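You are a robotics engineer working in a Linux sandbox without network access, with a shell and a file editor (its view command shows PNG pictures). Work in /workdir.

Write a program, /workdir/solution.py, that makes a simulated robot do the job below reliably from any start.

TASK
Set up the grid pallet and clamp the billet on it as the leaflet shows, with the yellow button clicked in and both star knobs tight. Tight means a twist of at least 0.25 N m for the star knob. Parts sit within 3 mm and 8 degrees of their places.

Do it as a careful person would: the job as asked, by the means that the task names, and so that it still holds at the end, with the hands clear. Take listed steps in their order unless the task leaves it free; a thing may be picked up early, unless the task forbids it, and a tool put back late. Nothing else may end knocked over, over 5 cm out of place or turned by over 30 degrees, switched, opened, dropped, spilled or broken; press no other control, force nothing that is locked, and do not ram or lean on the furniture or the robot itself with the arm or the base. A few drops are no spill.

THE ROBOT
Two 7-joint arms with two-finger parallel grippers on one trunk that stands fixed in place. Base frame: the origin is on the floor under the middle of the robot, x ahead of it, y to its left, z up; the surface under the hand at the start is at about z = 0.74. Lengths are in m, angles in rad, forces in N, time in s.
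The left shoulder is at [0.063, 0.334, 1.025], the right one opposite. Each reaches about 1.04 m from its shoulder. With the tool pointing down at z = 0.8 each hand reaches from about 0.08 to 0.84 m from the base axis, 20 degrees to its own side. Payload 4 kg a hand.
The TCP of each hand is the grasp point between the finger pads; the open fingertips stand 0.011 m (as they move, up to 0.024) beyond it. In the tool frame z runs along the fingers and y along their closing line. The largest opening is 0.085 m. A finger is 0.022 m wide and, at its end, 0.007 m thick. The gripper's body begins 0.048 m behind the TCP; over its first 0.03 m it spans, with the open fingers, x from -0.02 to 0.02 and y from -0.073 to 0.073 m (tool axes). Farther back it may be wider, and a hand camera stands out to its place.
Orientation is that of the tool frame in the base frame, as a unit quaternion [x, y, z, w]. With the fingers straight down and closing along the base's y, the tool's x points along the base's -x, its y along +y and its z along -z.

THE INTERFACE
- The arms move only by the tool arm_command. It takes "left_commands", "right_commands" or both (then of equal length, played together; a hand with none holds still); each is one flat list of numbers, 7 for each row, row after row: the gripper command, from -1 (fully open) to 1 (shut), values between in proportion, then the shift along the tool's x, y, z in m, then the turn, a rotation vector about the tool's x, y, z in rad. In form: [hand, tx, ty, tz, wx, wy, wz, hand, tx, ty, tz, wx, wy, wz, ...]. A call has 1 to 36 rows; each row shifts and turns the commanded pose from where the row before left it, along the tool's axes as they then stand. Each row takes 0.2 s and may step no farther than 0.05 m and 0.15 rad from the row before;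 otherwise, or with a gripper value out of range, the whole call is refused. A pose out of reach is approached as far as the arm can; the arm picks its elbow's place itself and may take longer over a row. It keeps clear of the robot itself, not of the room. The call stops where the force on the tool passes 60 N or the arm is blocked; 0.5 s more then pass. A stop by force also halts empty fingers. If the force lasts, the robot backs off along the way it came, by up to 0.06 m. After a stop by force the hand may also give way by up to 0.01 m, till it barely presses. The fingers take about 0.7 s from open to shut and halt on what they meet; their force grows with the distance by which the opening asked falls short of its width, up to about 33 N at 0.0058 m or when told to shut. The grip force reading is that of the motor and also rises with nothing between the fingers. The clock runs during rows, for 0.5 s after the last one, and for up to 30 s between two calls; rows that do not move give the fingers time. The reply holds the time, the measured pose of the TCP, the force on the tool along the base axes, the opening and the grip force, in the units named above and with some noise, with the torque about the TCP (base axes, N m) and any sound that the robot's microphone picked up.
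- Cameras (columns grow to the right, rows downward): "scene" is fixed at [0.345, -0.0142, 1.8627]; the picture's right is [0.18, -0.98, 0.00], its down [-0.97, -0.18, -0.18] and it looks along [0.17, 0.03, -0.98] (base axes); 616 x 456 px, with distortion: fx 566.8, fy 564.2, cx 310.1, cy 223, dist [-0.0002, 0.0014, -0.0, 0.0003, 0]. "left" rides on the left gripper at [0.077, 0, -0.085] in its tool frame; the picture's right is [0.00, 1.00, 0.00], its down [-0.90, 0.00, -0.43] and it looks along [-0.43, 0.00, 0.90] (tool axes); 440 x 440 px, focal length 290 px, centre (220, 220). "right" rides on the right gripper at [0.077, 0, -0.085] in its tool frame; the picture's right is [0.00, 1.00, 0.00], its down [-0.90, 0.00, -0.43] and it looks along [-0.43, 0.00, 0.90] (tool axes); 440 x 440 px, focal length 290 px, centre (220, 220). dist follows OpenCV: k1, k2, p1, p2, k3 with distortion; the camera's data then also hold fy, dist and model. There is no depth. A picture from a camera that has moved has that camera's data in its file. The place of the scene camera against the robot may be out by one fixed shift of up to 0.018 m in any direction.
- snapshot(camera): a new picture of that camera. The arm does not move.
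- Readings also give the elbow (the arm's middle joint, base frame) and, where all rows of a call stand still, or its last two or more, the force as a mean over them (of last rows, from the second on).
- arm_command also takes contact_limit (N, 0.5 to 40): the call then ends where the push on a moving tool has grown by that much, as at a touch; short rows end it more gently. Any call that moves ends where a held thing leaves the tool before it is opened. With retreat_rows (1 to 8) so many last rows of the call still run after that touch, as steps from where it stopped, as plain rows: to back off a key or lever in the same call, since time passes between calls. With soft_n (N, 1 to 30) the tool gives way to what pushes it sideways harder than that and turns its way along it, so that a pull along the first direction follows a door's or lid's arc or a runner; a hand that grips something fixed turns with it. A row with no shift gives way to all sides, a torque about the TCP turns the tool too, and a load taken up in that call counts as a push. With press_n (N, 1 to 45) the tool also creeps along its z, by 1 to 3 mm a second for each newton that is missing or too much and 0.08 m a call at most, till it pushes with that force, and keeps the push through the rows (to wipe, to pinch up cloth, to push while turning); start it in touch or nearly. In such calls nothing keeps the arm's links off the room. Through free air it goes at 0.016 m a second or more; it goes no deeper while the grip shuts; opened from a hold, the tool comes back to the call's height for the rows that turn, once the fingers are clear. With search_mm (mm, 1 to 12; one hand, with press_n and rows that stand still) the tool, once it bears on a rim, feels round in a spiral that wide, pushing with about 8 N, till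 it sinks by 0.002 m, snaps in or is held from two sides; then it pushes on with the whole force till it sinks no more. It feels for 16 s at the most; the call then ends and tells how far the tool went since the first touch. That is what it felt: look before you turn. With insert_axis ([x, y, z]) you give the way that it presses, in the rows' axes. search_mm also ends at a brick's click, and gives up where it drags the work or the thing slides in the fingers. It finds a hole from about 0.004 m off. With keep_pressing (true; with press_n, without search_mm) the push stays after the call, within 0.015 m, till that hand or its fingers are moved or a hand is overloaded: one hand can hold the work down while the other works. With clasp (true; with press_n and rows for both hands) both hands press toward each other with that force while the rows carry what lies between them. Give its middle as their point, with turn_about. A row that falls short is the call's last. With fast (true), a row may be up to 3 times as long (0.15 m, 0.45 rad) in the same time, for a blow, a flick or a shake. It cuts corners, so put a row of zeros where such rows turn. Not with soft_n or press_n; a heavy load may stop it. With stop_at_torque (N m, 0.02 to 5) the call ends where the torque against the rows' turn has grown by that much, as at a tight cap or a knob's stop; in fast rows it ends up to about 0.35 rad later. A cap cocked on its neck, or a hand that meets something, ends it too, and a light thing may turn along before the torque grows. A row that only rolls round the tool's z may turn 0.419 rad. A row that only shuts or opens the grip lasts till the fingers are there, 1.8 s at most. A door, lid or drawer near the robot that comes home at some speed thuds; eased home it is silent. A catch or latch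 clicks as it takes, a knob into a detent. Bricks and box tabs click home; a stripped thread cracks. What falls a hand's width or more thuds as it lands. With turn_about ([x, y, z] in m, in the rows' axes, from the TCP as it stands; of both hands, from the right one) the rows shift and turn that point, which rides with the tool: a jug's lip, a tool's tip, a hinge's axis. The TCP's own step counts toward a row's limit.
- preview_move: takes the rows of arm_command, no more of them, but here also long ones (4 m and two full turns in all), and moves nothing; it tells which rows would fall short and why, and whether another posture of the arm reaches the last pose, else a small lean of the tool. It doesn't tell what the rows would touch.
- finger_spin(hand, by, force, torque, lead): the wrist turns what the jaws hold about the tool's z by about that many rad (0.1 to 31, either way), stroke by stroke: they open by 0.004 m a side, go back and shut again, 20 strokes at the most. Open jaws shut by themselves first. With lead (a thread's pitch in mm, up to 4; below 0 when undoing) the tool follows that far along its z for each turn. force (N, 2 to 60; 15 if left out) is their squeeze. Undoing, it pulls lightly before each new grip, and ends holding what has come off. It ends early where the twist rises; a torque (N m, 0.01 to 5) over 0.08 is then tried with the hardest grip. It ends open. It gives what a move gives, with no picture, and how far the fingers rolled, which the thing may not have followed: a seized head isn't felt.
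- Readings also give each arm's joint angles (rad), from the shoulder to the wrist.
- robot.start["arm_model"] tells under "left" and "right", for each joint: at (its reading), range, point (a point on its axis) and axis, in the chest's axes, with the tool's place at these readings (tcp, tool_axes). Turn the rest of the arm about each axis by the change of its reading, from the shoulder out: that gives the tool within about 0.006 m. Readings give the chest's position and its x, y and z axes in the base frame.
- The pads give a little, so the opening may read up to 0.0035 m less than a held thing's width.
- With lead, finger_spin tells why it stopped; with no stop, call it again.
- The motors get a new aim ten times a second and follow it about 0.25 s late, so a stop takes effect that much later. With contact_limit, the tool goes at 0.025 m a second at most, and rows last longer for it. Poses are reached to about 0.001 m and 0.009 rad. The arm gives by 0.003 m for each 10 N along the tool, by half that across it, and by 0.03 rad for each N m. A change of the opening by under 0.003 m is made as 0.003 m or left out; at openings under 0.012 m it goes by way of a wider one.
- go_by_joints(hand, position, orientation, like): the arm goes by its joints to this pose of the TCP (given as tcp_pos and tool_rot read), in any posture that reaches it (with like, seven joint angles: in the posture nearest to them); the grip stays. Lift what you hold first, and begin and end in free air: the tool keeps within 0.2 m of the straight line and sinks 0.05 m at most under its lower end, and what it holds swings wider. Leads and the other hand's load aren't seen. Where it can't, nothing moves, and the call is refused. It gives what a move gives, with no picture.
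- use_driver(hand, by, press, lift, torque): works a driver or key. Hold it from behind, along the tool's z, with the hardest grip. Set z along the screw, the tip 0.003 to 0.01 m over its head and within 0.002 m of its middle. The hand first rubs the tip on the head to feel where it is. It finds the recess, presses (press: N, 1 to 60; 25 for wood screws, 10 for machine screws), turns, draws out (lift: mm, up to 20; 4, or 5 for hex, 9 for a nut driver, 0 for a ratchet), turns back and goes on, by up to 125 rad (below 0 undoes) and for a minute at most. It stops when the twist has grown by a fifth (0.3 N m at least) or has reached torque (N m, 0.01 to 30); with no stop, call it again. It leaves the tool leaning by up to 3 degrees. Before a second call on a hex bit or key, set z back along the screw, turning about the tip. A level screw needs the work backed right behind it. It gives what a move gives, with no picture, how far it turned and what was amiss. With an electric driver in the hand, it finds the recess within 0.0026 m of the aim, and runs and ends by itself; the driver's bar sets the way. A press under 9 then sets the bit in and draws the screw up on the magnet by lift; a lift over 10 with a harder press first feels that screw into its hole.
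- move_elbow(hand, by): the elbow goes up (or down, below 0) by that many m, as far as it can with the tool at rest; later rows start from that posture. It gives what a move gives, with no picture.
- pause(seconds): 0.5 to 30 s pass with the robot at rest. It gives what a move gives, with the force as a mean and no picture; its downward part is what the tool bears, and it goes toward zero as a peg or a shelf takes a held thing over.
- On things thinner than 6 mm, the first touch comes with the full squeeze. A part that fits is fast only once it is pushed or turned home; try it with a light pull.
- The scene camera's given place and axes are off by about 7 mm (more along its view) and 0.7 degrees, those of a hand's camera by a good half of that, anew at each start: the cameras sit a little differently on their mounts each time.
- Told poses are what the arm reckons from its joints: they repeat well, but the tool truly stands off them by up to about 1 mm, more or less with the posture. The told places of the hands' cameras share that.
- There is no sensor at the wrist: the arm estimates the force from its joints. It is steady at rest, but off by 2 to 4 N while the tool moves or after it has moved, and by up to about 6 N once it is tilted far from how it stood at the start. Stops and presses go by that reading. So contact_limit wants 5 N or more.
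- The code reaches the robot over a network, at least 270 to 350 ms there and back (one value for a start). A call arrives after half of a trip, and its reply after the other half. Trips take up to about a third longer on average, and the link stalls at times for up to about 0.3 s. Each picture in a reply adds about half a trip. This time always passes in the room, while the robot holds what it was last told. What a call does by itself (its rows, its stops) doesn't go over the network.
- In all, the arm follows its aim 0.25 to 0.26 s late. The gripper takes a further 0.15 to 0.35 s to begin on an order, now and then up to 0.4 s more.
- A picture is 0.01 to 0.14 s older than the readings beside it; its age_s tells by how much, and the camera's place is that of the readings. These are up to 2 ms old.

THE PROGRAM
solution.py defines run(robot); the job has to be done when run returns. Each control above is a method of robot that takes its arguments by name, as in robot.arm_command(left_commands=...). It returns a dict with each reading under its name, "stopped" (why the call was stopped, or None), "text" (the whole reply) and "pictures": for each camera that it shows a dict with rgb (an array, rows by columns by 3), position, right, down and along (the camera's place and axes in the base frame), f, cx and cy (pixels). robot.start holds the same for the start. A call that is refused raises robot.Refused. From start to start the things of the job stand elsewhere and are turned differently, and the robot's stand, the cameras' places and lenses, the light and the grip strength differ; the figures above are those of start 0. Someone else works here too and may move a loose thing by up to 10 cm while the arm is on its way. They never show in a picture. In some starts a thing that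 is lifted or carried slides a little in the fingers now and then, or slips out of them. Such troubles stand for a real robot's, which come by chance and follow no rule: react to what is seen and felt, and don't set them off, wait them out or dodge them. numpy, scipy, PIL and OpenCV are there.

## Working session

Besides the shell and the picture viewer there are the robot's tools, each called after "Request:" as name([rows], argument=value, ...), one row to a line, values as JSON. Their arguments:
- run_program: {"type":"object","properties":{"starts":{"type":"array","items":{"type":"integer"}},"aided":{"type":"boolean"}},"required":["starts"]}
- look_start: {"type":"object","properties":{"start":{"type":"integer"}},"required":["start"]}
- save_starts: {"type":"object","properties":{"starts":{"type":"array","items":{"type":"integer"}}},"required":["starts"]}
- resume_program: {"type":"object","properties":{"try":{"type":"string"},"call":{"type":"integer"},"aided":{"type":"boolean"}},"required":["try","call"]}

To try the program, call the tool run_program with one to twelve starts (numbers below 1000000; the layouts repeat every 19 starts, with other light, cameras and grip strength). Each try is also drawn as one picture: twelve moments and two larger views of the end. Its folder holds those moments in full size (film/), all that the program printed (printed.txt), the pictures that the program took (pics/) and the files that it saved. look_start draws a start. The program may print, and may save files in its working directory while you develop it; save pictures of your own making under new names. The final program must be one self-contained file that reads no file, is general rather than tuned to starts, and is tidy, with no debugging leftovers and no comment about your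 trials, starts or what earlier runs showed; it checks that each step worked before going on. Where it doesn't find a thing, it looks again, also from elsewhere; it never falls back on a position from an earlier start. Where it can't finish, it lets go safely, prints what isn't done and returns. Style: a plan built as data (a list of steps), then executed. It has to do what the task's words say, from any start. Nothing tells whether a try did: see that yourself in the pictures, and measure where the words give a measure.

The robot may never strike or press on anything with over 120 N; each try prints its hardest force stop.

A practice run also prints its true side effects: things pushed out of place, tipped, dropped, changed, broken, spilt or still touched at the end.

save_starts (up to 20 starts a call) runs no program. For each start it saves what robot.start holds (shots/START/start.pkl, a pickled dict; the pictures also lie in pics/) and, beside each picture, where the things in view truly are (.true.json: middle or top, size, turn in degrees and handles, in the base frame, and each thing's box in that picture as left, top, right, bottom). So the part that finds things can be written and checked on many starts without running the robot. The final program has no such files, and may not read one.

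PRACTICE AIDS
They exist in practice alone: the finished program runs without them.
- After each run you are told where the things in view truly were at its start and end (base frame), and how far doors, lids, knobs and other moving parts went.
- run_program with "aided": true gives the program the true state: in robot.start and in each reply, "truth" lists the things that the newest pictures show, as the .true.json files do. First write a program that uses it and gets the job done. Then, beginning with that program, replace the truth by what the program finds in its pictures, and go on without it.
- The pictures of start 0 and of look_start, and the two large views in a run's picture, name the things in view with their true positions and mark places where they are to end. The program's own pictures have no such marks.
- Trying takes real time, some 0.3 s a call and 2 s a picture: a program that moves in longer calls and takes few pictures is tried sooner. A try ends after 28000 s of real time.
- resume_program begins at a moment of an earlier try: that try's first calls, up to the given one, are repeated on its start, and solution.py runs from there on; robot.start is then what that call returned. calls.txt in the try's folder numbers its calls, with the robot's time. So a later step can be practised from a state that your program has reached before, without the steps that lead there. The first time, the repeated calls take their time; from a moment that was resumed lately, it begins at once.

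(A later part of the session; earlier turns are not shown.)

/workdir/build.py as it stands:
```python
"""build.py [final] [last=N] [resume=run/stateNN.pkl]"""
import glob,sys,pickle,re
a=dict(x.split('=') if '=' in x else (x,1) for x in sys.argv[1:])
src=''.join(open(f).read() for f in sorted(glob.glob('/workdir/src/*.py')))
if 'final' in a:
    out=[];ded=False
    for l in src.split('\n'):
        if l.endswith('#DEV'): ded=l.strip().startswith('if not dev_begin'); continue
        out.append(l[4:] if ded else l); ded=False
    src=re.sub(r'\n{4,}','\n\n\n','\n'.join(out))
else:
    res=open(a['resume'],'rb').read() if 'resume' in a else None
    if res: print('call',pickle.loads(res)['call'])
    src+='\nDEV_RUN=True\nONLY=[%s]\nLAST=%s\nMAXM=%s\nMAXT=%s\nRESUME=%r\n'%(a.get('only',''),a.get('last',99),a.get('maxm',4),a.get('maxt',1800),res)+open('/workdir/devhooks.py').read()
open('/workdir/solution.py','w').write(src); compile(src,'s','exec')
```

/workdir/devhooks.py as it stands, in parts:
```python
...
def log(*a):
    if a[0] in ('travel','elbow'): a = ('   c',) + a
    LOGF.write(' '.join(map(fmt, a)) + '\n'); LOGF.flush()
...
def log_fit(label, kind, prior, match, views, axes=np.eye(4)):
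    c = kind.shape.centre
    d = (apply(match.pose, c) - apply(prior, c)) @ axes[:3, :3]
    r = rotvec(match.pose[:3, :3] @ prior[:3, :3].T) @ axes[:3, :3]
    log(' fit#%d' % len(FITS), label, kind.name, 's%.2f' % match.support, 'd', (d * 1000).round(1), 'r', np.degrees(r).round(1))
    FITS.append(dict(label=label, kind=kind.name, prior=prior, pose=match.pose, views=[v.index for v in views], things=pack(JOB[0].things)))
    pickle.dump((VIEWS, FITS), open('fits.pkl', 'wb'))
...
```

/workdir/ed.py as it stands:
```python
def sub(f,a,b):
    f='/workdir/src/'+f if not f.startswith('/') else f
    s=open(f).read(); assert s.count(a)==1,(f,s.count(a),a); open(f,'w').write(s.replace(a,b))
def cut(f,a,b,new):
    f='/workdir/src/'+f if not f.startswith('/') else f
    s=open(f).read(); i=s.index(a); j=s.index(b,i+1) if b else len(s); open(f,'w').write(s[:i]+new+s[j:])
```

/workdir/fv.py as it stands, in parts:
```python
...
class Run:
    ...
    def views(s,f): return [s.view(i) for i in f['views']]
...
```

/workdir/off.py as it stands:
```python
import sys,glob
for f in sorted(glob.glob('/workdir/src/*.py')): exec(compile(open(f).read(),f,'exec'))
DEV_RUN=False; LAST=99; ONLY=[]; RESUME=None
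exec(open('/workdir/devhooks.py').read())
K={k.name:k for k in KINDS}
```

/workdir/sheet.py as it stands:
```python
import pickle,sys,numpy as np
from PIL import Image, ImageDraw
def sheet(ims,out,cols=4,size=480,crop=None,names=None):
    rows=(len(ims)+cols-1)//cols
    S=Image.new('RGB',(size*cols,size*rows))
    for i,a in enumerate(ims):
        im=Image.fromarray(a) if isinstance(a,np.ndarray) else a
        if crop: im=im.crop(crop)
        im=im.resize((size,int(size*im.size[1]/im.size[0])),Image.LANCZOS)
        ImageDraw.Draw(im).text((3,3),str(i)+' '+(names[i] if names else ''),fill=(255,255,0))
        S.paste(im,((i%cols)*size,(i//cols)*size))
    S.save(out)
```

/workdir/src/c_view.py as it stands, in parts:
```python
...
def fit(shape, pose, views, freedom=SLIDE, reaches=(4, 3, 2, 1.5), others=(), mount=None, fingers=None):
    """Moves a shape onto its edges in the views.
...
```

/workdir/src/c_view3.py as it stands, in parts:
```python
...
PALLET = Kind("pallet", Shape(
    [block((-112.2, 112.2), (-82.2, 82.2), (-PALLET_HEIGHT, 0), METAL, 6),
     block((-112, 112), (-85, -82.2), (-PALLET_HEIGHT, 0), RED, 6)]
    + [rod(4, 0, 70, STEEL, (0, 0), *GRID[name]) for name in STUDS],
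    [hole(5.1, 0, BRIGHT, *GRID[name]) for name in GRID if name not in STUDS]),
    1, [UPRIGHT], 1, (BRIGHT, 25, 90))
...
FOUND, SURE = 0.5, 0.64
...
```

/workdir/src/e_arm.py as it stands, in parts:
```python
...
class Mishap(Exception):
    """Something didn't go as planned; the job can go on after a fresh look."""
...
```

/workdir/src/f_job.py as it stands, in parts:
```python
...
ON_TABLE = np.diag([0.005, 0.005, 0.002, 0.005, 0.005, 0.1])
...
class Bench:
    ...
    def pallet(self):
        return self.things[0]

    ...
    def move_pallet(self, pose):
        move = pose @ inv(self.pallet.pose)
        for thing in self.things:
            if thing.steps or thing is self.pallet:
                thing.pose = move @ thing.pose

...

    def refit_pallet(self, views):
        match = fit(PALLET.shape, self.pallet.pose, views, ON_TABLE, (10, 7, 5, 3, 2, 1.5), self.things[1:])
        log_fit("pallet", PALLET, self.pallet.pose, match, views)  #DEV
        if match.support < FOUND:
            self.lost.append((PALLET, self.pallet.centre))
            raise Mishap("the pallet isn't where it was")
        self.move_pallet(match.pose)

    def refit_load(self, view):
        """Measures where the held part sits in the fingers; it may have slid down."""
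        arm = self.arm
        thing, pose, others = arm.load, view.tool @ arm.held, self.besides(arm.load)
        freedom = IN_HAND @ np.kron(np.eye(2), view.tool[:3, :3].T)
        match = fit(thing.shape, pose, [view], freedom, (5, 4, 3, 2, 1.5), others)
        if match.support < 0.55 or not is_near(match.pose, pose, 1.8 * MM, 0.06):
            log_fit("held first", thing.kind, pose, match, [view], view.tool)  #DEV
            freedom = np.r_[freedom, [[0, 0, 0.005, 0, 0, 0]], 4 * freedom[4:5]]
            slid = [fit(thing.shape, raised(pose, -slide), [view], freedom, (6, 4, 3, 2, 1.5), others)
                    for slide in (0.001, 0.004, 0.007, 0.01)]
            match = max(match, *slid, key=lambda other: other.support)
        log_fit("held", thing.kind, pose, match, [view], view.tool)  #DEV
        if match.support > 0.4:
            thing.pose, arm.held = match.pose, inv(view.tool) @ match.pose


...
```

```bash
cd /workdir; cat > lg.sh <<'E'
#!/bin/bash
# lg.sh run [from-step-regex]: condensed log
f=runs/$1/log.txt
sed -n "/${2:-STEP}/,\$p" $f | grep -v '^   c' | grep -v 'pallet pallet s0.[89]' | uniq | cut -c1-${W:-150}
E
chmod +x lg.sh; ./lg.sh 019_start7; ./lg.sh 019_start8
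```

```text
STEP 9 mount the button on G5 call 39 real 113
HOP c39 button G5 left stop cost 10.6 from [ 0.364 -0.178  0.75 ] [-107.  -30.   -0.] to [ 0.436 -0.144  0.751] [40. 60.  0.] w20
 fit#0 sight button s0.74 d [-0.3 -0.4  0.4] r [-0.1  0.  -1.2]
 fit#1 held button s0.71 d [ 0.2 -0.   0.3] r [-0.   0.5 -0. ]
HOP c55 button G5 right last cost 3.5 from [ 0.436 -0.144  0.753] [40. -0.  0.] to [ 0.642 -0.101  0.764] [-12.  -0.   0.] w20
 fit#2 sight button s0.80 d [-0.2  1.1 -1. ] r [-0.1  0.   1.6]
 fit#3 held button s0.72 d [-0.8  0.1 -0.2] r [ 0.  -0.4  0. ]
 fit#5 held button s0.71 d [-0.1  0.1  0. ] r [-0.  -0.3  0. ]
seated at [ 0.236 -0.8    2.04 ]
 fit#8 placed e29 button s0.78 d [-0.2  0.4  0.3] r [-0.  -0.  -4.1]
STEP 10 click the button on G5 call 79 real 244
click [ 0.632  0.226 -0.007] [False, True]
 fit#11 placed e30 button s0.80 d [ 0.2 -0.1  0. ] r [-0.   0.  -2.9]
STEP 11 inspect the pallet on the table call 87 real 268
 fit#13 placed e53 button s0.82 d [-0.1  0.1 -0.3] r [-0.  -0.  -1.6]
STEP 18 mount the star knob on B3 call 93 real 288
HOP c93 star knob B3 right last cost 3.1 from [ 0.704 -0.36   0.751] [-40.   0.   0.] to [0.587 0.05  0.83 ] [88. -0. -0.] w35
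 fit#14 sight star knob s0.91 d [-0.3  0.5 -0.9] r [-0.2 -0.2 -0.3]
 fit#15 held star knob s0.80 d [-0.3 -0.   0.2] r [-0.  -0.7  0. ]
 fit#17 held star knob s0.80 d [-0.2 -0.   0.2] r [-0.  -0.3  0. ]
seated at [-0.257  0.178 10.781]
seated at [-0.157  0.378 10.781]
seated at [-0.557 -1.822  5.881]
 fit#20 placed e79 star knob s0.85 d [-0.1 -0.4  6.2] r [-0.   0.  -0.5]
STEP 19 mount the star knob on F3 call 113 real 373
HOP c113 star knob F3 right last cost 3.1 from [ 0.517 -0.354  0.751] [-88.   0.   0.] to [ 0.583 -0.07   0.83 ] [28.  0. -0.] w35
 fit#21 sight star knob s0.91 d [ 0.2  0.3 -0.3] r [-0.1 -0.2 -0. ]
 fit#22 held star knob s0.80 d [0.2 0.1 0.4] r [0.  0.3 0. ]
 fit#24 held star knob s0.79 d [-0.1 -0.   0.2] r [ 0.  -0.7 -0. ]
seated at [ 0.016 -0.211 11.18 ]
seated at [ 0.216 -0.111 11.08 ]
seated at [-0.884 -2.211  6.38 ]
 fit#27 placed e79 star knob s0.85 d [-0.6 -0.2  6.3] r [-0.   0.  -0.1]
 fit#29 placed e151 star knob s0.82 d [-0.2  0.   7.1] r [ 0.  -0.   0.1]
 fit#30 placed e153 star knob s0.81 d [-0.1 -0.1  7.3] r [ 0.  -0.  59.7]
 fit#31 placed e55 button s0.83 d [-0.1  0.2 -0.1] r [-0.  -0.  -1.6]
END real 472
STEP 9 mount the button on G5 call 36 real 103
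HOP c36 button G5 left last cost 9.4 from [ 0.724 -0.195  0.749] [-79.  60.   0.] to [ 0.632 -0.071  0.763] [ 77. -30.   0.] w20
 fit#0 sight button s0.37 d [ 0.4  0.9 -0.3] r [ 0.  0. -2.]
MISHAP the button isn't where it was
search button [ 0.724 -0.195  0.749] lacking 0 [17, 18, 19]
   button [ 0.785 -0.253  0.754] tilt 95 yaw -55 s0.58
HOP c51 button G5 right stop cost 15.8 from [ 0.785 -0.253  0.754] [30. 30. -5.] to [ 0.708 -0.114  0.75 ] [-0. 10.  0.] w26
 fit#1 sight button s0.74 d [ 1.3 -1.5 -4. ] r [3.7 2.7 1.8]
 fit#2 held button s0.57 d [1.3 0.  0.7] r [ 0.1 -0.  -0.1]
HOP c65 button G5 left last cost 8.5 from [ 0.708 -0.112  0.75 ] [-90.  60.   0.] to [ 0.632 -0.071  0.763] [ 77. -30.   0.] w20
 fit#3 sight button s0.71 d [-2.3 -0.   0. ] r [-0.1 10.  -0.8]
 fit#4 held button s0.63 d [ 0.5 -0.2  0.5] r [ 0.   0.4 -0. ]
 fit#6 held button s0.62 d [-0.1 -0.1  0.2] r [ 0.   0.2 -0. ]
seated at [0.62  0.157 3.794]
 fit#9 placed e30 button s0.82 d [-0.2 -1.   0.1] r [0.  0.  0.7]
STEP 10 click the button on G5 call 86 real 279
click [ 0.212 -0.492  0.475] [False, True]
 fit#12 placed e27 button s0.79 d [-0.3  0.5 -0. ] r [-0.   0.   0.4]
STEP 11 inspect the pallet on the table call 97 real 311
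 fit#13 pallet pallet s0.62 d [ 0.9 -0.3  1. ] r [ 0.2  0.1 -0.1]
 fit#14 placed e16 button s0.56 d [0.1 0.5 0.4] r [-0. -0.  1.]
STEP 18 mount the star knob on B3 call 104 real 330
HOP c104 star knob B3 right last cost 3.1 from [ 0.607 -0.39   0.751] [-20.   0.   0.] to [0.58  0.079 0.832] [147.   0.  -0.] w35
 fit#15 sight star knob s0.85 d [-0.3  0.3 -0.8] r [0.  0.  0.1]
 fit#16 held star knob s0.85 d [ 0.1 -0.   0.3] r [ 0.  -0.7 -0.1]
 fit#18 held star knob s0.85 d [-0.1 -0.   0.1] r [ 0.  -0.2 -0. ]
seated at [ 0.217 -0.744  5.592]
 fit#21 placed e76 star knob s0.85 d [ 0.5 -0.4  5.8] r [-0.  -0.   0.2]
STEP 19 mount the star knob on F3 call 123 real 396
HOP c123 star knob F3 left last cost 3.2 from [0.714 0.087 0.749] [39. 10.  0.] to [ 0.576 -0.039  0.831] [27. 10. -0.] w35
 fit#22 sight star knob s0.90 d [-0.  -0.3  0.6] r [-0.1 -0.1  0.4]
MISHAP the star knob slipped out of the fingers
 fit#24 placed e-35 star knob s0.05 d [ 0. -3.  7.] r [ 0.  -0.   4.3]
 fit#26 placed e-162 star knob s0.14 d [ 1.8  1.6 -7.2] r [ 5.6 -5.9 18.2]
 fit#27 sight star knob s0.29 d [  5.8   4.7 -68.3] r [ -74.7  -81.5 -104.3]
MISHAP the star knob isn't where it was
search star knob [ 0.576 -0.039  0.841] lacking 0 [44, 45, 46]
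   star knob [ 0.589 -0.024  0.777] tilt 0 yaw 1 s0.59
HOP c154 star knob F3 left last cost 3.2 from [ 0.589 -0.024  0.777] [61.  0.  0.] to [ 0.574 -0.038  0.829] [-33.  -0.  -0.] w35
 fit#28 sight star knob s0.83 d [-0.3  1.7 -1.8] r [ 0.  -0.1  0.7]
 fit#29 held first star knob s0.42 d [ 1.7 -0.   0.6] r [-0.  -0.6  0.1]
 fit#30 held star knob s0.78 d [-0.8  0.   5.7] r [-0.1  2.7  0.1]
 fit#32 held star knob s0.79 d [-0.1  0.   0.1] r [-0.1  0.1  0.1]
seated at [-0.516 -0.57   7.164]
 fit#35 placed e77 star knob s0.86 d [-0.9  0.4  6. ] r [ 0.2 -0.  59.1]
 fit#37 placed e153 star knob s0.83 d [-0.4 -0.3  7.1] r [ 0.3 -0.  59.9]
 fit#38 placed e49 button s0.79 d [0.1 0.3 0.5] r [-0.  -0.   0.2]
 fit#39 placed e153 star knob s0.82 d [-0.3 -0.   7.3] r [ 0.3 -0.  58.8]
END real 569
```

```bash
cd /workdir; export OMP_NUM_THREADS=1 OPENBLAS_NUM_THREADS=1; sed -n '/STEP 11/,/STEP 18/p' runs/019_start8/log.txt | cut -c1-160; SZ=370 python3 fv.py 019_start8 13 39
```

```text
STEP 11 inspect the pallet on the table call 97 real 311
   c travel 39 2.040 0.066
   c98 t248 r n24  err [ 0.2  0.5 -0.8] [-2 -3 -2] F [-0.  2. -1.] w85.0 q [ 0.3  0.9  0.5  1.  -0.2  1.3 -1.3] 
   c elbow [ 0.353  0.859  0.367  0.972 -0.084  1.309 -1.382]
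   c travel 23 1.150 0.000
   c101 t254 r n13  err [-0.1  0.4  0.3] [-1  0 -1] F [-1.  2. -1.] w85.0 q [ 0.6  0.5 -0.1  1.6  0.1  0.6 -0.1] 
   c travel 23 1.150 0.000
   c103 t258 r n13  err [-0.  -0.5 -0.6] [-7 -1  3] F [-1.  1. -2.] w85.0 q [ 0.9  0.9 -0.6  1.   0.2  1.3  1.3] 
 fit#13 pallet pallet s0.62 d [ 0.9 -0.3  1. ] r [ 0.2  0.1 -0.1]
 fit#14 placed e16 button s0.56 d [0.1 0.5 0.4] r [-0. -0.  1.]
STEP 18 mount the star knob on B3 call 104 real 330
```

View /workdir/v/a.png

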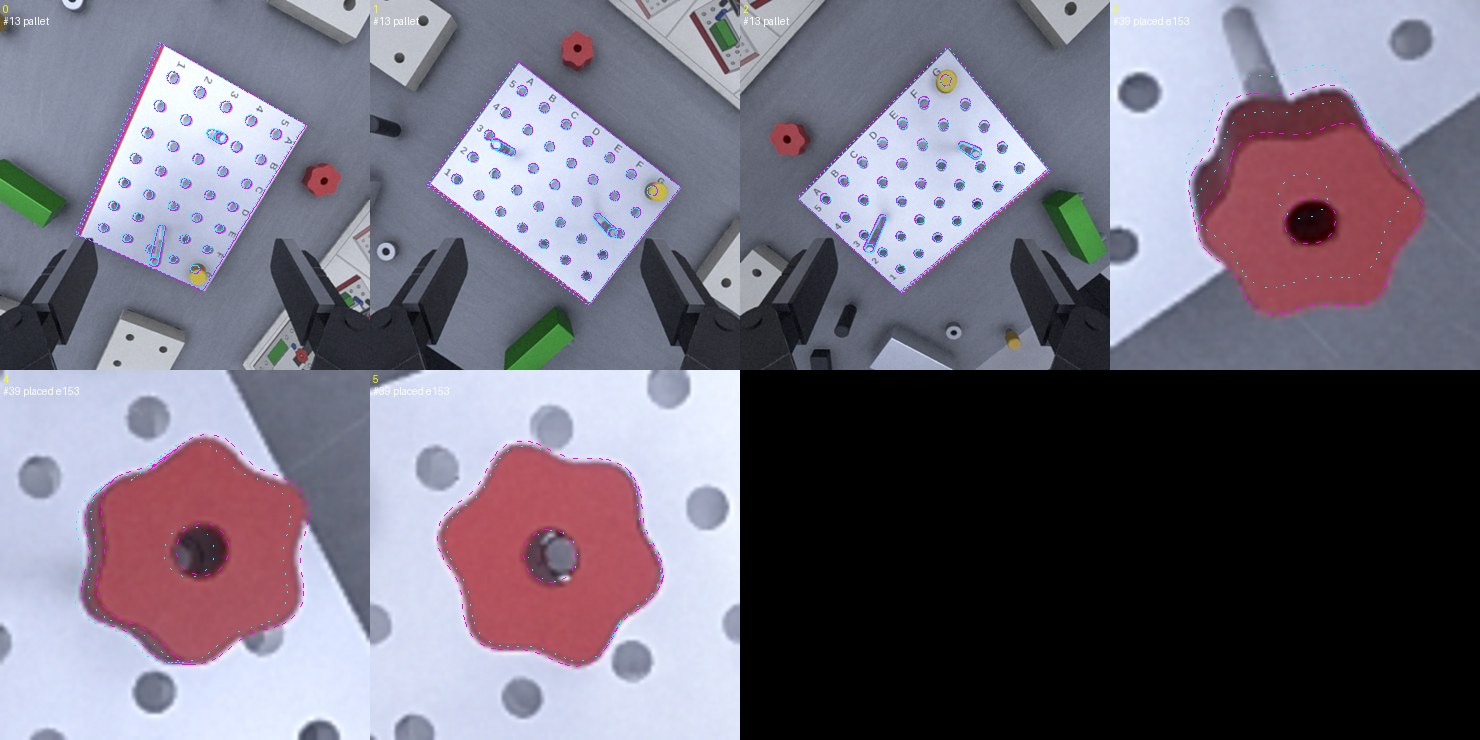

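```bash
cd /workdir; export OMP_NUM_THREADS=1 OPENBLAS_NUM_THREADS=1; python3 - <<'E'
from ed import *
cut('f_job.py','    def refit_pallet(self','    def refit_load(','''    def refit_pallet(self, views):
        """Fits the pallet to the view that shows it best, and brings the other views in line with that one."""
        matches = [fit(PALLET.shape, self.pallet.pose, [view], ON_TABLE, (10, 7, 5, 3, 2, 1.5), self.things[1:]) for view in views]
        best = max(matches, key=lambda match: match.evidence)
        log_fit("pallet", PALLET, self.pallet.pose, best, [views[[m is best for m in matches].index(True)]])  #DEV
        if best.support < FOUND:
            self.lost.append((PALLET, self.pallet.centre))
            raise Mishap("the pallet isn't where it was")
        self.move_pallet(best.pose)
        for view, match in zip(views, matches):
            if match.support > FOUND:
                view.told = best.pose @ inv(match.pose) @ view.told

''')
E
python3 build.py maxm=5 maxt=4200 && python3 -c "import solution" ; rm -f log.txt
```

```text
(no output)
```

Request:
run_program(starts=[1,3,4,5])

```text
start 1: the program ran to its end; ended at 1615 s after 607 calls; force stops 0; side effects: none; picture: runs/020_start1/film.png
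truly, at the start (base frame, m): grid pallet middle [0.501, -0.069, 0.788], turned -90.0 degrees; rest pad middle [0.443, 0.26, 0.751], turned -37.0 degrees; rest pad middle [0.653, 0.031, 0.751], turned -68.0 degrees; rest pad middle [0.316, 0.142, 0.76], turned -56.0 degrees; rest pad middle [0.649, -0.075, 0.751], turned 167.0 degrees; stop pin middle [0.413, -0.247, 0.76], turned -63.0 degrees; stop pin middle [0.522, -0.26, 0.76], turned -161.0 degrees; stop pin middle [0.671, -0.383, 0.76], turned 1.0 degrees; heel post middle [0.356, 0.145, 0.764], turned -54.0 degrees; heel post middle [0.411, 0.175, 0.764], turned -59.0 degrees; aluminium billet middle [0.339, 0.032, 0.752], turned -99.0 degrees; side jaw middle [0.454, -0.407, 0.755], turned 92.0 degrees; strap clamp middle [0.65, 0.322, 0.747], turned -42.0 degrees; thick washer middle [0.309, 0.146, 0.744], turned -161.0 degrees; strap clamp middle [0.458, 0.107, 0.747], turned 179.0 degrees; thick washer middle [0.364, 0.204, 0.744], turned 46.0 degrees
truly, at the end (base frame, m): grid pallet middle [0.501, -0.069, 0.788], turned -90.0 degrees; stop pin middle [0.472, -0.008, 0.775], turned 14.0 degrees; stop pin middle [0.533, -0.098, 0.775], turned -61.0 degrees; stop pin middle [0.533, -0.038, 0.775], turned 20.0 degrees; aluminium billet middle [0.495, -0.067, 0.789], turned -90.0 degrees; side jaw middle [0.449, -0.069, 0.773], turned -90.0 degrees; strap clamp middle [0.502, -0.133, 0.808], turned -91.0 degrees; strap clamp middle [0.503, -0.005, 0.808], turned 90.0 degrees; star knob middle [0.502, -0.129, 0.835], turned -178.0 degrees; star knob middle [0.502, -0.009, 0.835], turned 2.0 degrees; data button middle [0.562, -0.159, 0.767], turned 80.0 degrees; jaw holder middle [0.38, -0.38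, 0.751], turned -90.0 degrees; pin holder middle [0.57, -0.35, 0.751], turned -90.0 degrees
mount the rest pad on C3: the rest pad lies otherwise than it seemed
mount the side jaw on C1 and E1: the side jaw doesn't sit right
mount the washer on F3: the washer slipped out of the fingers
tighten the star knob on F3: the turning stopped: it turns too hard, or the strokes slip, at about 0.38 N m

start 3: the program ran to its end; ended at 1055 s after 509 calls; force stops 0; side effects: none; picture: runs/020_start3/film.png
truly, at the start (base frame, m): grid pallet middle [0.5, -0.064, 0.788], turned 151.0 degrees; rest pad middle [0.76, 0.148, 0.754], turned 64.0 degrees; rest pad middle [0.336, 0.371, 0.751], turned 63.0 degrees; rest pad middle [0.251, 0.306, 0.751], turned 55.0 degrees; rest pad middle [0.346, 0.324, 0.751], turned -164.0 degrees; stop pin middle [0.626, -0.403, 0.76], turned -38.0 degrees; stop pin middle [0.511, -0.234, 0.76], turned 75.0 degrees; stop pin middle [0.355, -0.292, 0.76], turned 19.0 degrees; heel post middle [0.357, 0.221, 0.764], turned -94.0 degrees; heel post middle [0.381, 0.137, 0.764], turned -112.0 degrees; aluminium billet middle [0.29, -0.035, 0.752], turned 116.0 degrees; side jaw middle [0.362, -0.527, 0.755], turned -164.0 degrees; strap clamp middle [0.754, 0.212, 0.747], turned -5.0 degrees; thick washer middle [0.605, 0.172, 0.744], turned -73.0 degrees; strap clamp middle [0.595, 0.338, 0.747], turned 65.0 degrees; thick washer middle [0.378, 0.382, 0.744], turned 172.0 degrees
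truly, at the end (base frame, m): grid pallet middle [0.5, -0.064, 0.788], turned 151.0 degrees; rest pad middle [0.76, 0.148, 0.754], turned 64.0 degrees; rest pad middle [0.54, -0.054, 0.766], turned -46.0 degrees; rest pad middle [0.526, -0.08, 0.766], turned 26.0 degrees; rest pad middle [0.473, -0.051, 0.766], turned -104.0 degrees; stop pin middle [0.626, -0.403, 0.76], turned -38.0 degrees; stop pin middle [0.511, -0.234, 0.76], turned 75.0 degrees; stop pin middle [0.355, -0.292, 0.76], turned 19.0 degrees; heel post middle [0.357, 0.221, 0.764], turned -94.0 degrees; heel post middle [0.381, 0.137, 0.764], turned -112.0 degrees; aluminium billet middle [0.29, -0.035, 0.752], turned 116.0 degrees; side jaw middle [0.362, -0.527, 0.755], turned -164.0 degrees; strap clamp middle [0.754, 0.212, 0.747], turned -5.0 degrees; thick washer middle [0.605, 0.172, 0.744], turned -73.0 degrees; strap clamp middle [0.595, 0.338, 0.747], turned 65.0 degrees; thick washer middle [0.378, 0.382, 0.744], turned 172.0 degrees
mount the rest pad on E2: no rest pad is to be seen
mount the rest pad on E2: no rest pad is to be seen
mount the rest pad on E2: no way to bring a rest pad there
mount the rest pad on E2: no way to bring a rest pad there
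mount the rest pad on E2: no way to bring a rest pad there
not done: mount the rest pad on E2
not done: mount the stop pin on B2
not done: mount the stop pin on C4
not done: mount the stop pin on E4
not done: mount the heel post on A3
not done: mount the heel post on G3
not done: mount the button on G5
not done: click the button on G5
not done: inspect the pallet on the table
not done: mount the billet on the pads
not done: mount the side jaw on C1 and E1
not done: mount the strap clamp on B3
not done: mount the strap clamp on F3
not done: mount the washer on B3
not done: mount the washer on F3
not done: mount the star knob on B3
not done: mount the star knob on F3
not done: tighten the star knob on B3
not done: tighten the star knob on F3

start 4: the program ran to its end; ended at 740 s after 333 calls; force stops 0; side effects: none; picture: runs/020_start4/film.png
truly, at the start (base frame, m): grid pallet middle [0.663, -0.22, 0.788], turned 114.0 degrees; rest pad middle [0.61, 0.001, 0.751], turned 138.0 degrees; rest pad middle [0.584, 0.269, 0.751], turned -102.0 degrees; rest pad middle [0.503, -0.136, 0.751], turned 145.0 degrees; rest pad middle [0.577, 0.132, 0.751], turned 154.0 degrees; stop pin middle [0.548, -0.573, 0.76], turned -68.0 degrees; stop pin middle [0.691, -0.573, 0.76], turned 108.0 degrees; stop pin middle [0.432, -0.38, 0.76], turned 67.0 degrees; heel post middle [0.736, 0.217, 0.764], turned 33.0 degrees; heel post middle [0.41, -0.063, 0.764], turned 61.0 degrees; aluminium billet middle [0.479, -0.296, 0.752], turned 83.0 degrees; side jaw middle [0.595, -0.466, 0.756], turned 92.0 degrees; strap clamp middle [0.47, -0.017, 0.747], turned 175.0 degrees; thick washer middle [0.46, 0.047, 0.744], turned -103.0 degrees; strap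 clamp middle [0.403, -0.205, 0.747], turned 73.0 degrees; thick washer middle [0.725, -0.045, 0.744], turned -42.0 degrees
truly, at the end (base frame, m): grid pallet middle [0.663, -0.22, 0.788], turned 114.0 degrees; rest pad middle [0.674, -0.248, 0.765], turned 162.0 degrees; rest pad middle [0.676, -0.18, 0.766], turned -169.0 degrees; rest pad middle [0.649, -0.192, 0.765], turned 59.0 degrees; rest pad middle [0.701, -0.235, 0.766], turned 178.0 degrees; stop pin middle [0.646, -0.26, 0.775], turned -13.0 degrees; stop pin middle [0.714, -0.263, 0.775], turned 177.0 degrees; stop pin middle [0.621, -0.205, 0.775], turned 142.0 degrees; heel post middle [0.625, -0.138, 0.778], turned 27.0 degrees; heel post middle [0.699, -0.302, 0.778], turned 36.0 degrees; aluminium billet middle [0.668, -0.218, 0.789], turned -66.0 degrees; side jaw middle [0.595, -0.466, 0.756], turned 92.0 degrees; strap clamp middle [0.47, -0.017, 0.747], turned 175.0 degrees; thick washer middle [0.46, 0.047, 0.744], turned -103.0 degrees; strap clamp middle [0.403, -0.205, 0.747], turned 73.0 degrees; thick washer middle [0.725, -0.045, 0.744], turned -42.0 degrees
mount the billet on the pads: the billet isn't where it was
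mount the side jaw on C1 and E1: no way to bring a side jaw there
mount the side jaw on C1 and E1: no way to bring a side jaw there
mount the side jaw on C1 and E1: no way to bring a side jaw there
mount the side jaw on C1 and E1: no way to bring a side jaw there
mount the side jaw on C1 and E1: no way to bring a side jaw there
not done: mount the side jaw on C1 and E1
not done: mount the strap clamp on B3
not done: mount the strap clamp on F3
not done: mount the washer on B3
not done: mount the washer on F3
not done: mount the star knob on B3
not done: mount the star knob on F3
not done: tighten the star knob on B3
not done: tighten the star knob on F3

start 5: the program ran to its end; ended at 1755 s after 614 calls; force stops 0; side effects: none; picture: runs/020_start5/film.png
truly, at the start (base frame, m): grid pallet middle [0.463, -0.078, 0.788], turned 95.0 degrees; rest pad middle [0.605, 0.048, 0.751], turned 153.0 degrees; rest pad middle [0.241, 0.107, 0.751], turned 83.0 degrees; rest pad middle [0.367, 0.219, 0.751], turned 6.0 degrees; rest pad middle [0.357, 0.164, 0.751], turned 164.0 degrees; stop pin middle [0.266, -0.266, 0.76], turned -122.0 degrees; stop pin middle [0.279, -0.307, 0.76], turned 171.0 degrees; stop pin middle [0.359, -0.524, 0.76], turned -34.0 degrees; heel post middle [0.37, 0.317, 0.764], turned 35.0 degrees; heel post middle [0.631, 0.092, 0.749], turned -171.0 degrees; aluminium billet middle [0.298, -0.035, 0.752], turned -1.0 degrees; side jaw middle [0.323, -0.403, 0.759], turned -98.0 degrees; strap clamp middle [0.395, 0.1, 0.747], turned -136.0 degrees; thick washer middle [0.268, 0.149, 0.744], turned 123.0 degrees; strap clamp middle [0.641, 0.143, 0.747], turned 10.0 degrees; thick washer middle [0.32, 0.049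, 0.744], turned 45.0 degrees
truly, at the end (base frame, m): grid pallet middle [0.463, -0.078, 0.788], turned 95.0 degrees; stop pin middle [0.434, -0.111, 0.775], turned 5.0 degrees; stop pin middle [0.428, -0.051, 0.775], turned -31.0 degrees; stop pin middle [0.496, -0.136, 0.775], turned -39.0 degrees; heel post middle [0.47, -0.168, 0.777], turned 30.0 degrees; heel post middle [0.454, 0.012, 0.777], turned -45.0 degrees; aluminium billet middle [0.469, -0.079, 0.789], turned -85.0 degrees; side jaw middle [0.515, -0.073, 0.773], turned 95.0 degrees; strap clamp middle [0.468, -0.143, 0.808], turned -85.0 degrees; thick washer middle [0.456, -0.019, 0.819], turned -21.0 degrees; strap clamp middle [0.455, -0.014, 0.808], turned 95.0 degrees; thick washer middle [0.466, -0.139, 0.819], turned -21.0 degrees; star knob middle [0.456, -0.019, 0.835], turned 69.0 degrees; star knob middle [0.467, -0.138, 0.835], turned -61.0 degrees; data button middle [0.393, 0.006, 0.767], turned -154.0 degrees; pin holder middle [0.52, -0.4, 0.751], turned -90.0 degrees
mount the rest pad on C3: the rest pad isn't where it was
mount the rest pad on E3: the rest pad slipped out of the fingers
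mount the rest pad on E3: the rest pad doesn't sit right
mount the heel post on G3: the heel post slipped out of the fingers
mount the heel post on G3: the heel post slipped out of the fingers
mount the side jaw on C1 and E1: the right hand didn't get there: stopped in row 16 (right hand): the held thing left the tool; the commanded pose is now the measured one
```

```bash
cd /workdir && ls && wc -l src/*.py && cat lg.sh && ls runs | tail -12
```

```text
base.py
build.py
cal.py
cal0.npy
cal0.py
data.py
dbg.py
dbg2.py
det.py
dev.py
devhooks.py
dims.py
e1.py
e2.py
e3.py
e4.py
ed.py
fd.py
fg.py
fg2.py
fv.py
k0.py
kin.py
lf.py
lg.sh
m0.py
mounts.pkl
off.py
pics
pl.py
runs
sheet.py
shots
solution.py
src
src_old1
src_old2
start0
t1.py
t10.py
t11.py
t2.py
t3.py
t4.py
t5.py
t6.py
t7.py
t8.py
t9.py
tri.py
v
   91 src/a_geom.py
   89 src/b_shapes.py
   42 src/b_shapes2.py
  211 src/c_view.py
   31 src/c_view2.py
  216 src/c_view3.py
  103 src/d_reach.py
  163 src/d_route.py
  216 src/e_arm.py
  560 src/f_job.py
 1722 total
#!/bin/bash
# lg.sh run [from-step-regex]: condensed log
f=runs/$1/log.txt
sed -n "/${2:-STEP}/,\$p" $f | grep -v '^   c' | grep -v 'pallet pallet s0.[89]' | uniq | cut -c1-${W:-150}
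015_start2
016_start2
017_start2
018_start2
018_start7
018_start8
019_start7
019_start8
020_start1
020_start3
020_start4
020_start5
```

```bash
cd /workdir && cat src/d_reach.py src/d_route.py
```

```text
# ---------------------------------------------------------------- reach and clearance

SHOULDER = {"left": np.array([0.06, 0.33, 1.025]), "right": np.array([0.06, -0.33, 1.025])}
JOINT_SIGNS = {"left": np.array([-1, 1, 1, 1, 1, 1, 1]), "right": np.array([1, 1, -1, 1, -1, 1, -1])}
UPPER_ARM, FOREARM, WRIST_TO_TCP = 0.4208, 0.3143, 0.3095
# For each joint: the lowest angle in use, the easy range, and the highest angle in use.
JOINT_RANGES = np.array([[-1.5, -1.1, 1.1, 1.5], [-1.0, -0.5, 1.6, 2.0], [-1.0, -0.5, 0.5, 1.0],
                         [0.28, 0.75, 2.15, 2.45], [-1.9, -1.1, 1.1, 1.9], [0.25, 0.55, 1.65, 1.95],
                         [-2.8, -2.0, 2.0, 2.8]]).T


def posture(hand, tools):
    """The joint angles for poses of the tool, with the elbow on top."""
    wrist = tools[..., :3, 3] - WRIST_TO_TCP * tools[..., :3, 2] - SHOULDER[hand]
    span = norm(wrist, axis=-1)
    swing = np.arctan2(wrist[..., 1], wrist[..., 0])
    bend = np.arccos(((span ** 2 - UPPER_ARM ** 2 - FOREARM ** 2) / (2 * UPPER_ARM * FOREARM)).clip(-1, 1))
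    slope = np.arccos(wrist[..., 2] / span) + np.arctan2(UPPER_ARM * np.sin(bend), FOREARM + UPPER_ARM * np.cos(bend))
    side = np.stack([-np.sin(swing), np.cos(swing), 0 * swing], -1)
    along = np.stack([np.sin(slope) * np.cos(swing), np.sin(slope) * np.sin(swing), np.cos(slope)], -1)
    relative = np.stack([np.cross(side, along), side, along], -2) @ tools[..., :3, :3]
    return np.stack([swing, slope - bend, 0 * swing, bend, np.arctan2(relative[..., 1, 2], relative[..., 0, 2]),
                     np.arccos(relative[..., 2, 2].clip(-1, 1)),
                     np.arctan2(-relative[..., 2, 1], relative[..., 2, 0])], -1)


def strain(angles):
    """0 for an easy posture, rising toward the ends of the joints' ranges and infinite beyond."""
    lowest, low, high, highest = JOINT_RANGES
    excess = np.maximum((low - angles) / (low - lowest), (angles - high) / (highest - high)).clip(0)
    return np.where(excess.max(-1) > 1, np.inf, (excess ** 2).sum(-1))


@cache
def hand_points(*openings):
    """Points all over the hand at these openings (mm), in the tool frame."""
    points = []
    for opening in openings:
        for index, corners in enumerate(gripper(opening * MM)):
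            sides = corners[[4, 2, 1]] - corners[0]
            counts = np.ceil(norm(sides, axis=1) / MM / (7 if index < PIECES_IN_VIEW else 11)).astype(int)
            grid = np.indices(counts + 1).reshape(3, -1).T / counts
            points.append(corners[0] + grid[((grid == 0) | (grid == 1)).any(1)] @ sides)
    return np.unique(np.concatenate(points), axis=0)


def pinch_points(width):
    """The points of the hand while it closes on a thing of that width."""
    return hand_points(round(width / MM), round(opening_for(width) / MM))


class Relief:
    """The height of all that stands on the table in cells of 1 mm, each thing widened by each of the margins."""
    CORNER, CELLS = np.array([0.1, -0.8]), np.array([1000, 1500])
    MARGINS = (2, 4, 7, 14)

    def __init__(self, things, floor=TABLE_Z):
        height = np.full(self.CELLS, floor, np.float32)
        for thing in things:
            for solid in thing.shape.solids:
                corners = apply(thing.pose, solid.corners)
                outline = cv2.convexHull(self.cells(corners)[:, ::-1].astype(np.int32))
                mask = cv2.fillConvexPoly(np.zeros(self.CELLS, np.uint8), outline, 1)
                if thing.kind is LEAFLET:
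                    cv2.polylines(mask, [outline], True, 1, 8)
                    corners = corners + 0.03 * Z
                cells = np.nonzero(mask)
                roofs = np.array([plane for plane in hull_planes(corners) if plane[2] > 0.2])
                places = self.CORNER + np.transpose(cells) * MM
                top = (-(places @ roofs[:, :2].T + roofs[:, 3]) / roofs[:, 2]).min(1)
                height[cells] = np.maximum(height[cells], top.clip(None, corners[:, 2].max()))
        self.heights = np.stack([cv2.dilate(height, cv2.getStructuringElement(cv2.MORPH_ELLIPSE, (2 * margin + 1,) * 2))
                                 for margin in self.MARGINS])

    def cells(self, points):
        return ((points[..., :2] - self.CORNER) / MM + 0.5).astype(int).clip(0, self.CELLS - 1)

    def gaps(self, poses, points):
        """For each pose and margin, the least height of the points over the relief."""
        gaps, heights = np.zeros((len(poses), len(self.MARGINS))), self.heights.reshape(len(self.MARGINS), -1)
        poses, points = np.float32(poses), np.float32(np.r_[points.T, np.ones((1, len(points)))])
        batch = 1 + 30000 // points.shape[1]
        for first in range(0, len(poses), batch):
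            x, y, z = np.moveaxis(poses[first:first + batch, :3] @ points, 1, 0)
            row, column = (((along - np.float32(corner)) / MM + 0.5).clip(0, count - 1).astype(int)
                           for along, corner, count in zip((x, y), self.CORNER, self.CELLS))
            gaps[first:first + batch] = (z - heights.take(row * self.CELLS[1] + column, axis=1)).min(-1).T
        return gaps

    def crowding(self, tools, width):
        """What it costs to have the hand there, round a thing of that width; infinite where there is no room."""
        gaps = self.gaps(tools, pinch_points(width)[::13])
        hopeful = gaps[:, 0] >= 1.5 * MM
        gaps[hopeful] = self.gaps(tools[hopeful], pinch_points(width))
        tight = ((3 * MM - gaps[:, :3]) / (1.5 * MM)).clip(0, 1)
        blind = self.gaps(tools, np.linspace(0.25, 0.9, 16)[:, None] * CAMERA[:3, 3])[:, 1] < 0
        return np.where(gaps[:, 0] < 1.5 * MM, np.inf, tight @ [0.3, 0.8, 0.3] + 0.6 * blind)


def opening_for(width):
    return min(width + 8 * MM, FULL_OPENING)


# ---------------------------------------------------------------- grips and hops

HOP_COST = 3.0


class Grips(NamedTuple):
    poses: np.ndarray       # of the tool, in the part's frame
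    widths: np.ndarray
    costs: np.ndarray


def pinches(shape, body, axis, signs, angles):
    """The grips on a body of a shape that close along an axis: from all round it, with all parts of the pads."""
    closing, reach = np.eye(3)[axis], body[:, axis]
    faces = [body[abs(reach - end) < 0.1 * MM] + closing * (np.ptp(reach) / 2 + reach.min() - end)
             for end in (reach.min(), reach.max())]
    low, high = np.maximum(*(face.min(0) for face in faces)), np.minimum(*(face.max(0) for face in faces))
    contact = np.stack(np.meshgrid(*(np.linspace(a, b, 1 + round(abs(b - a) / MM)) for a, b in zip(low, high))), -1).reshape(-1, 3)
    width = np.ptp(reach) + 0.5 * MM
    tip = fingertip(width)
    for sign, angle in product(signs, angles):
        approach = rot(closing * angle) @ (-Z if axis < 2 else X)
        rotation = np.array([np.cross(sign * closing, approach), sign * closing, approach]).T
        spread = np.ptp(contact @ approach)
        for aside, depth in product(np.arange(-8, 9, 4) * MM, np.arange(5.5 * MM, spread + 7 * MM, MM + spread / 10)):
            pose = frame(rotation, (low + high) / 2 + rotation @ [aside, 0, depth - spread / 2 - tip])
            x, _, z = apply(inv(pose), contact).T
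            held = np.c_[x, z][(abs(x) < 9.5 * MM) & (z < tip - MM) & (z > tip - 30 * MM)]
            x, y, z = apply(inv(pose), shape.edges[:, :3]).T
            in_the_way = ((z < -0.065) | (z < tip - 0.044) & (abs(x) < 0.022)
                          | (abs(y) > width / 2) & (abs(x) < 0.0125) & (z < tip + 1.5 * MM))
            if len(held) >= 5 and not in_the_way.any():
                middle = held.mean(0)
                lever = norm(held - middle, axis=1).mean()
                off_centre = norm(middle - apply(inv(pose), shape.solids[0].corners.mean(0))[::2])
                yield pose, width, 0.5 * (2.5 * MM / lever) ** 2 + 0.3 * (middle[0] / (8 * MM)) ** 2 + (off_centre / (15 * MM)) ** 2


@cache
def grips_of(kind):
    grips = []
    for solids, axis, cost in kind.handles:
        body = np.concatenate([kind.shape.solids[index].corners for index in solids])
        signs = (1, -1) if kind.symmetry == 1 or axis == 2 else (1,)
        angles = np.arange(1 if axis == 2 and not kind.symmetry else 36) * np.pi / 18
        grips += [(pose, width, own + cost) for pose, width, own in pinches(kind.shape, body, axis, signs, angles)]
    return Grips(*map(np.array, zip(*grips)))


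def spins_of(kind):
    count = kind.symmetry or 36
    return np.array([flat(0, 0, 0, 2 * np.pi * index / count) for index in range(count)])


def alike(tools, tool):
    """Which poses of the tool are much like that one, but for their height."""
    apart = tools - tool
    return (norm(apart[:, :3, :3], axis=(1, 2)) < 0.6) & (norm(apart[:, :2, 3], axis=1) < 0.02)


class Station:
    """A pose in which a part is picked up or put down, and what each hand's grips cost there.

    The costs leave out the things around until it is checked. Where the fingers lack room, the part
    may be let go a drop above it. Shunned are poses of the tool that have failed.
    """

    def __init__(self, kind, pose, shunned, cost=0.0, drop=0.0):
        self.grips, self.cost, self.checked = grips_of(kind), cost, False
        poses, drops = zip(*product(pose @ spins_of(kind), sorted({0.0, drop})))
        tools = np.array(poses)[None] @ self.grips.poses[:, None]
        tools[..., 2, 3] += drops
        tilts, rolls = np.arccos(-tools[..., 2, 2].clip(-1, 1)), abs(tools[..., 2, 1])
        options = np.nonzero((tilts < 1.15) & (rolls < 0.16))
        self.grip, self.tools, self.poses, self.drops = options[0], tools[options], np.array(poses)[options[1]], np.array(drops)[options[1]]
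        common = 1.2 * tilts[options] ** 2 + 10 * rolls[options] + 0.6 * (-self.tools[:, 2, 0]).clip(0) + 0.9 * (self.drops > 0) + 150 * self.drops
        for old in shunned:
            common += 2 * alike(self.tools, old)
        self.costs = common + np.array([
            np.maximum(*(strain(posture(hand, flat(0, 0, rise) @ self.tools)) for rise in (0, 0.07))) for hand in HANDS])
        self.tabulate(0.7)

    def tabulate(self, doubt):
        """The least cost of putting down and of picking up, for each hand and grip."""
        tables = np.full((2, len(HANDS), len(self.grips.widths)), np.inf)
        for table, costs in zip(tables, (self.costs, np.where(self.drops > 0, np.inf, self.costs))):
            for row, values in zip(table, costs):
                np.minimum.at(row, self.grip, values + doubt)
        self.putting, self.picking = tables.reshape(2, -1)

    def check(self, relief):
        widths = self.grips.widths[self.grip]
        for width in set(widths):
            some = (widths == width) & np.isfinite(self.costs).any(0)
            self.costs[:, some] += relief.crowding(self.tools[some], width)
        self.checked = True
        self.tabulate(0)

    def best(self, hand_index, grip):
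        """Of the part's like poses here, the one that suits a grip best, and the drop."""
        index = np.where(self.grip == grip, self.costs[hand_index], np.inf).argmin()
        return self.poses[index], self.drops[index]


@dataclass
class Hop:
    hand: str
    grip: np.ndarray        # the tool's pose in the part's frame
    width: float
    source: np.ndarray      # the part's poses
    target: np.ndarray
    drop: float
    last: bool
    cost: float             # of all hops up to the goal


def first_hop(source, goal, stops, relief, most=4):
    """The first hop of the cheapest way from source to goal, or None."""
    stations, grips = [source, goal, *stops], source.grips
    while True:
        putting = np.array([station.putting + station.cost for station in stations])
        picking = np.array([station.picking for station in stations]) + np.tile(grips.costs, len(HANDS)) + HOP_COST
        to_go, ways = np.where(np.arange(len(stations)) == 1, 0, np.inf), {1: []}
        for _ in range(most):
            onward = putting + to_go[:, None]
            totals = picking + onward.min(0)
            choices = totals.argmin(1)
            targets = onward.argmin(0)[choices]
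            ways |= {index: [(choices[index], targets[index])] + ways[targets[index]]
                     for index in np.flatnonzero(totals.min(1) < to_go)}
            to_go = np.minimum(to_go, totals.min(1))
        if 0 not in ways:
            return None
        unchecked = [station for station in (source, *(stations[index] for _, index in ways[0])) if not station.checked]
        if not unchecked:
            break
        unchecked[0].check(relief)
    (hand_index, grip), target = divmod(ways[0][0][0], len(grips.widths)), stations[ways[0][0][1]]
    return Hop(HANDS[hand_index], grips.poses[grip], grips.widths[grip], source.best(hand_index, grip)[0],
               *target.best(hand_index, grip), target is goal, to_go[0])


def free_places(kind, pallet, relief):
    """Well-spread places on the table with room for a part and the fingers."""
    room = cv2.distanceTransform((relief.heights[0] <= TABLE_Z + MM).astype(np.uint8), cv2.DIST_L2, 3) * MM
    places = MAP[::8, ::8].reshape(-1, 3)
    offsets = places - pallet.centre
    places = places[(offsets[:, 0] > -0.2) & (offsets[:, 0] < 0.15) & (abs(offsets[:, 1]) < 0.4) & (places[:, 0] > 0.3)]
    room = room[tuple(relief.cells(places).T)] - kind.shape.radius
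    chosen = []
    for index in np.argsort(-room.clip(None, 0.07) + 0.03 * norm(places - pallet.centre, axis=1)):
        if room[index] > 0.015 and all(norm(places[index] - place) > 0.13 for place in chosen):
            chosen.append(places[index])
    return chosen[:10]


def stops_for(kind, pallet, relief, shunned):
    """The stations where a part may be put down on its way, to be gripped anew."""
    return [Station(kind, pose, shunned, 1 - pose[2, 2] + norm(place - pallet.centre), 8 * MM * (kind.symmetry == 0 and pose[2, 2] < 0.5))
            for place in free_places(kind, pallet, relief)
            for pose in kind.rest_poses(*place[:2], TABLE_Z, kind.steady_rests, 12)]
```

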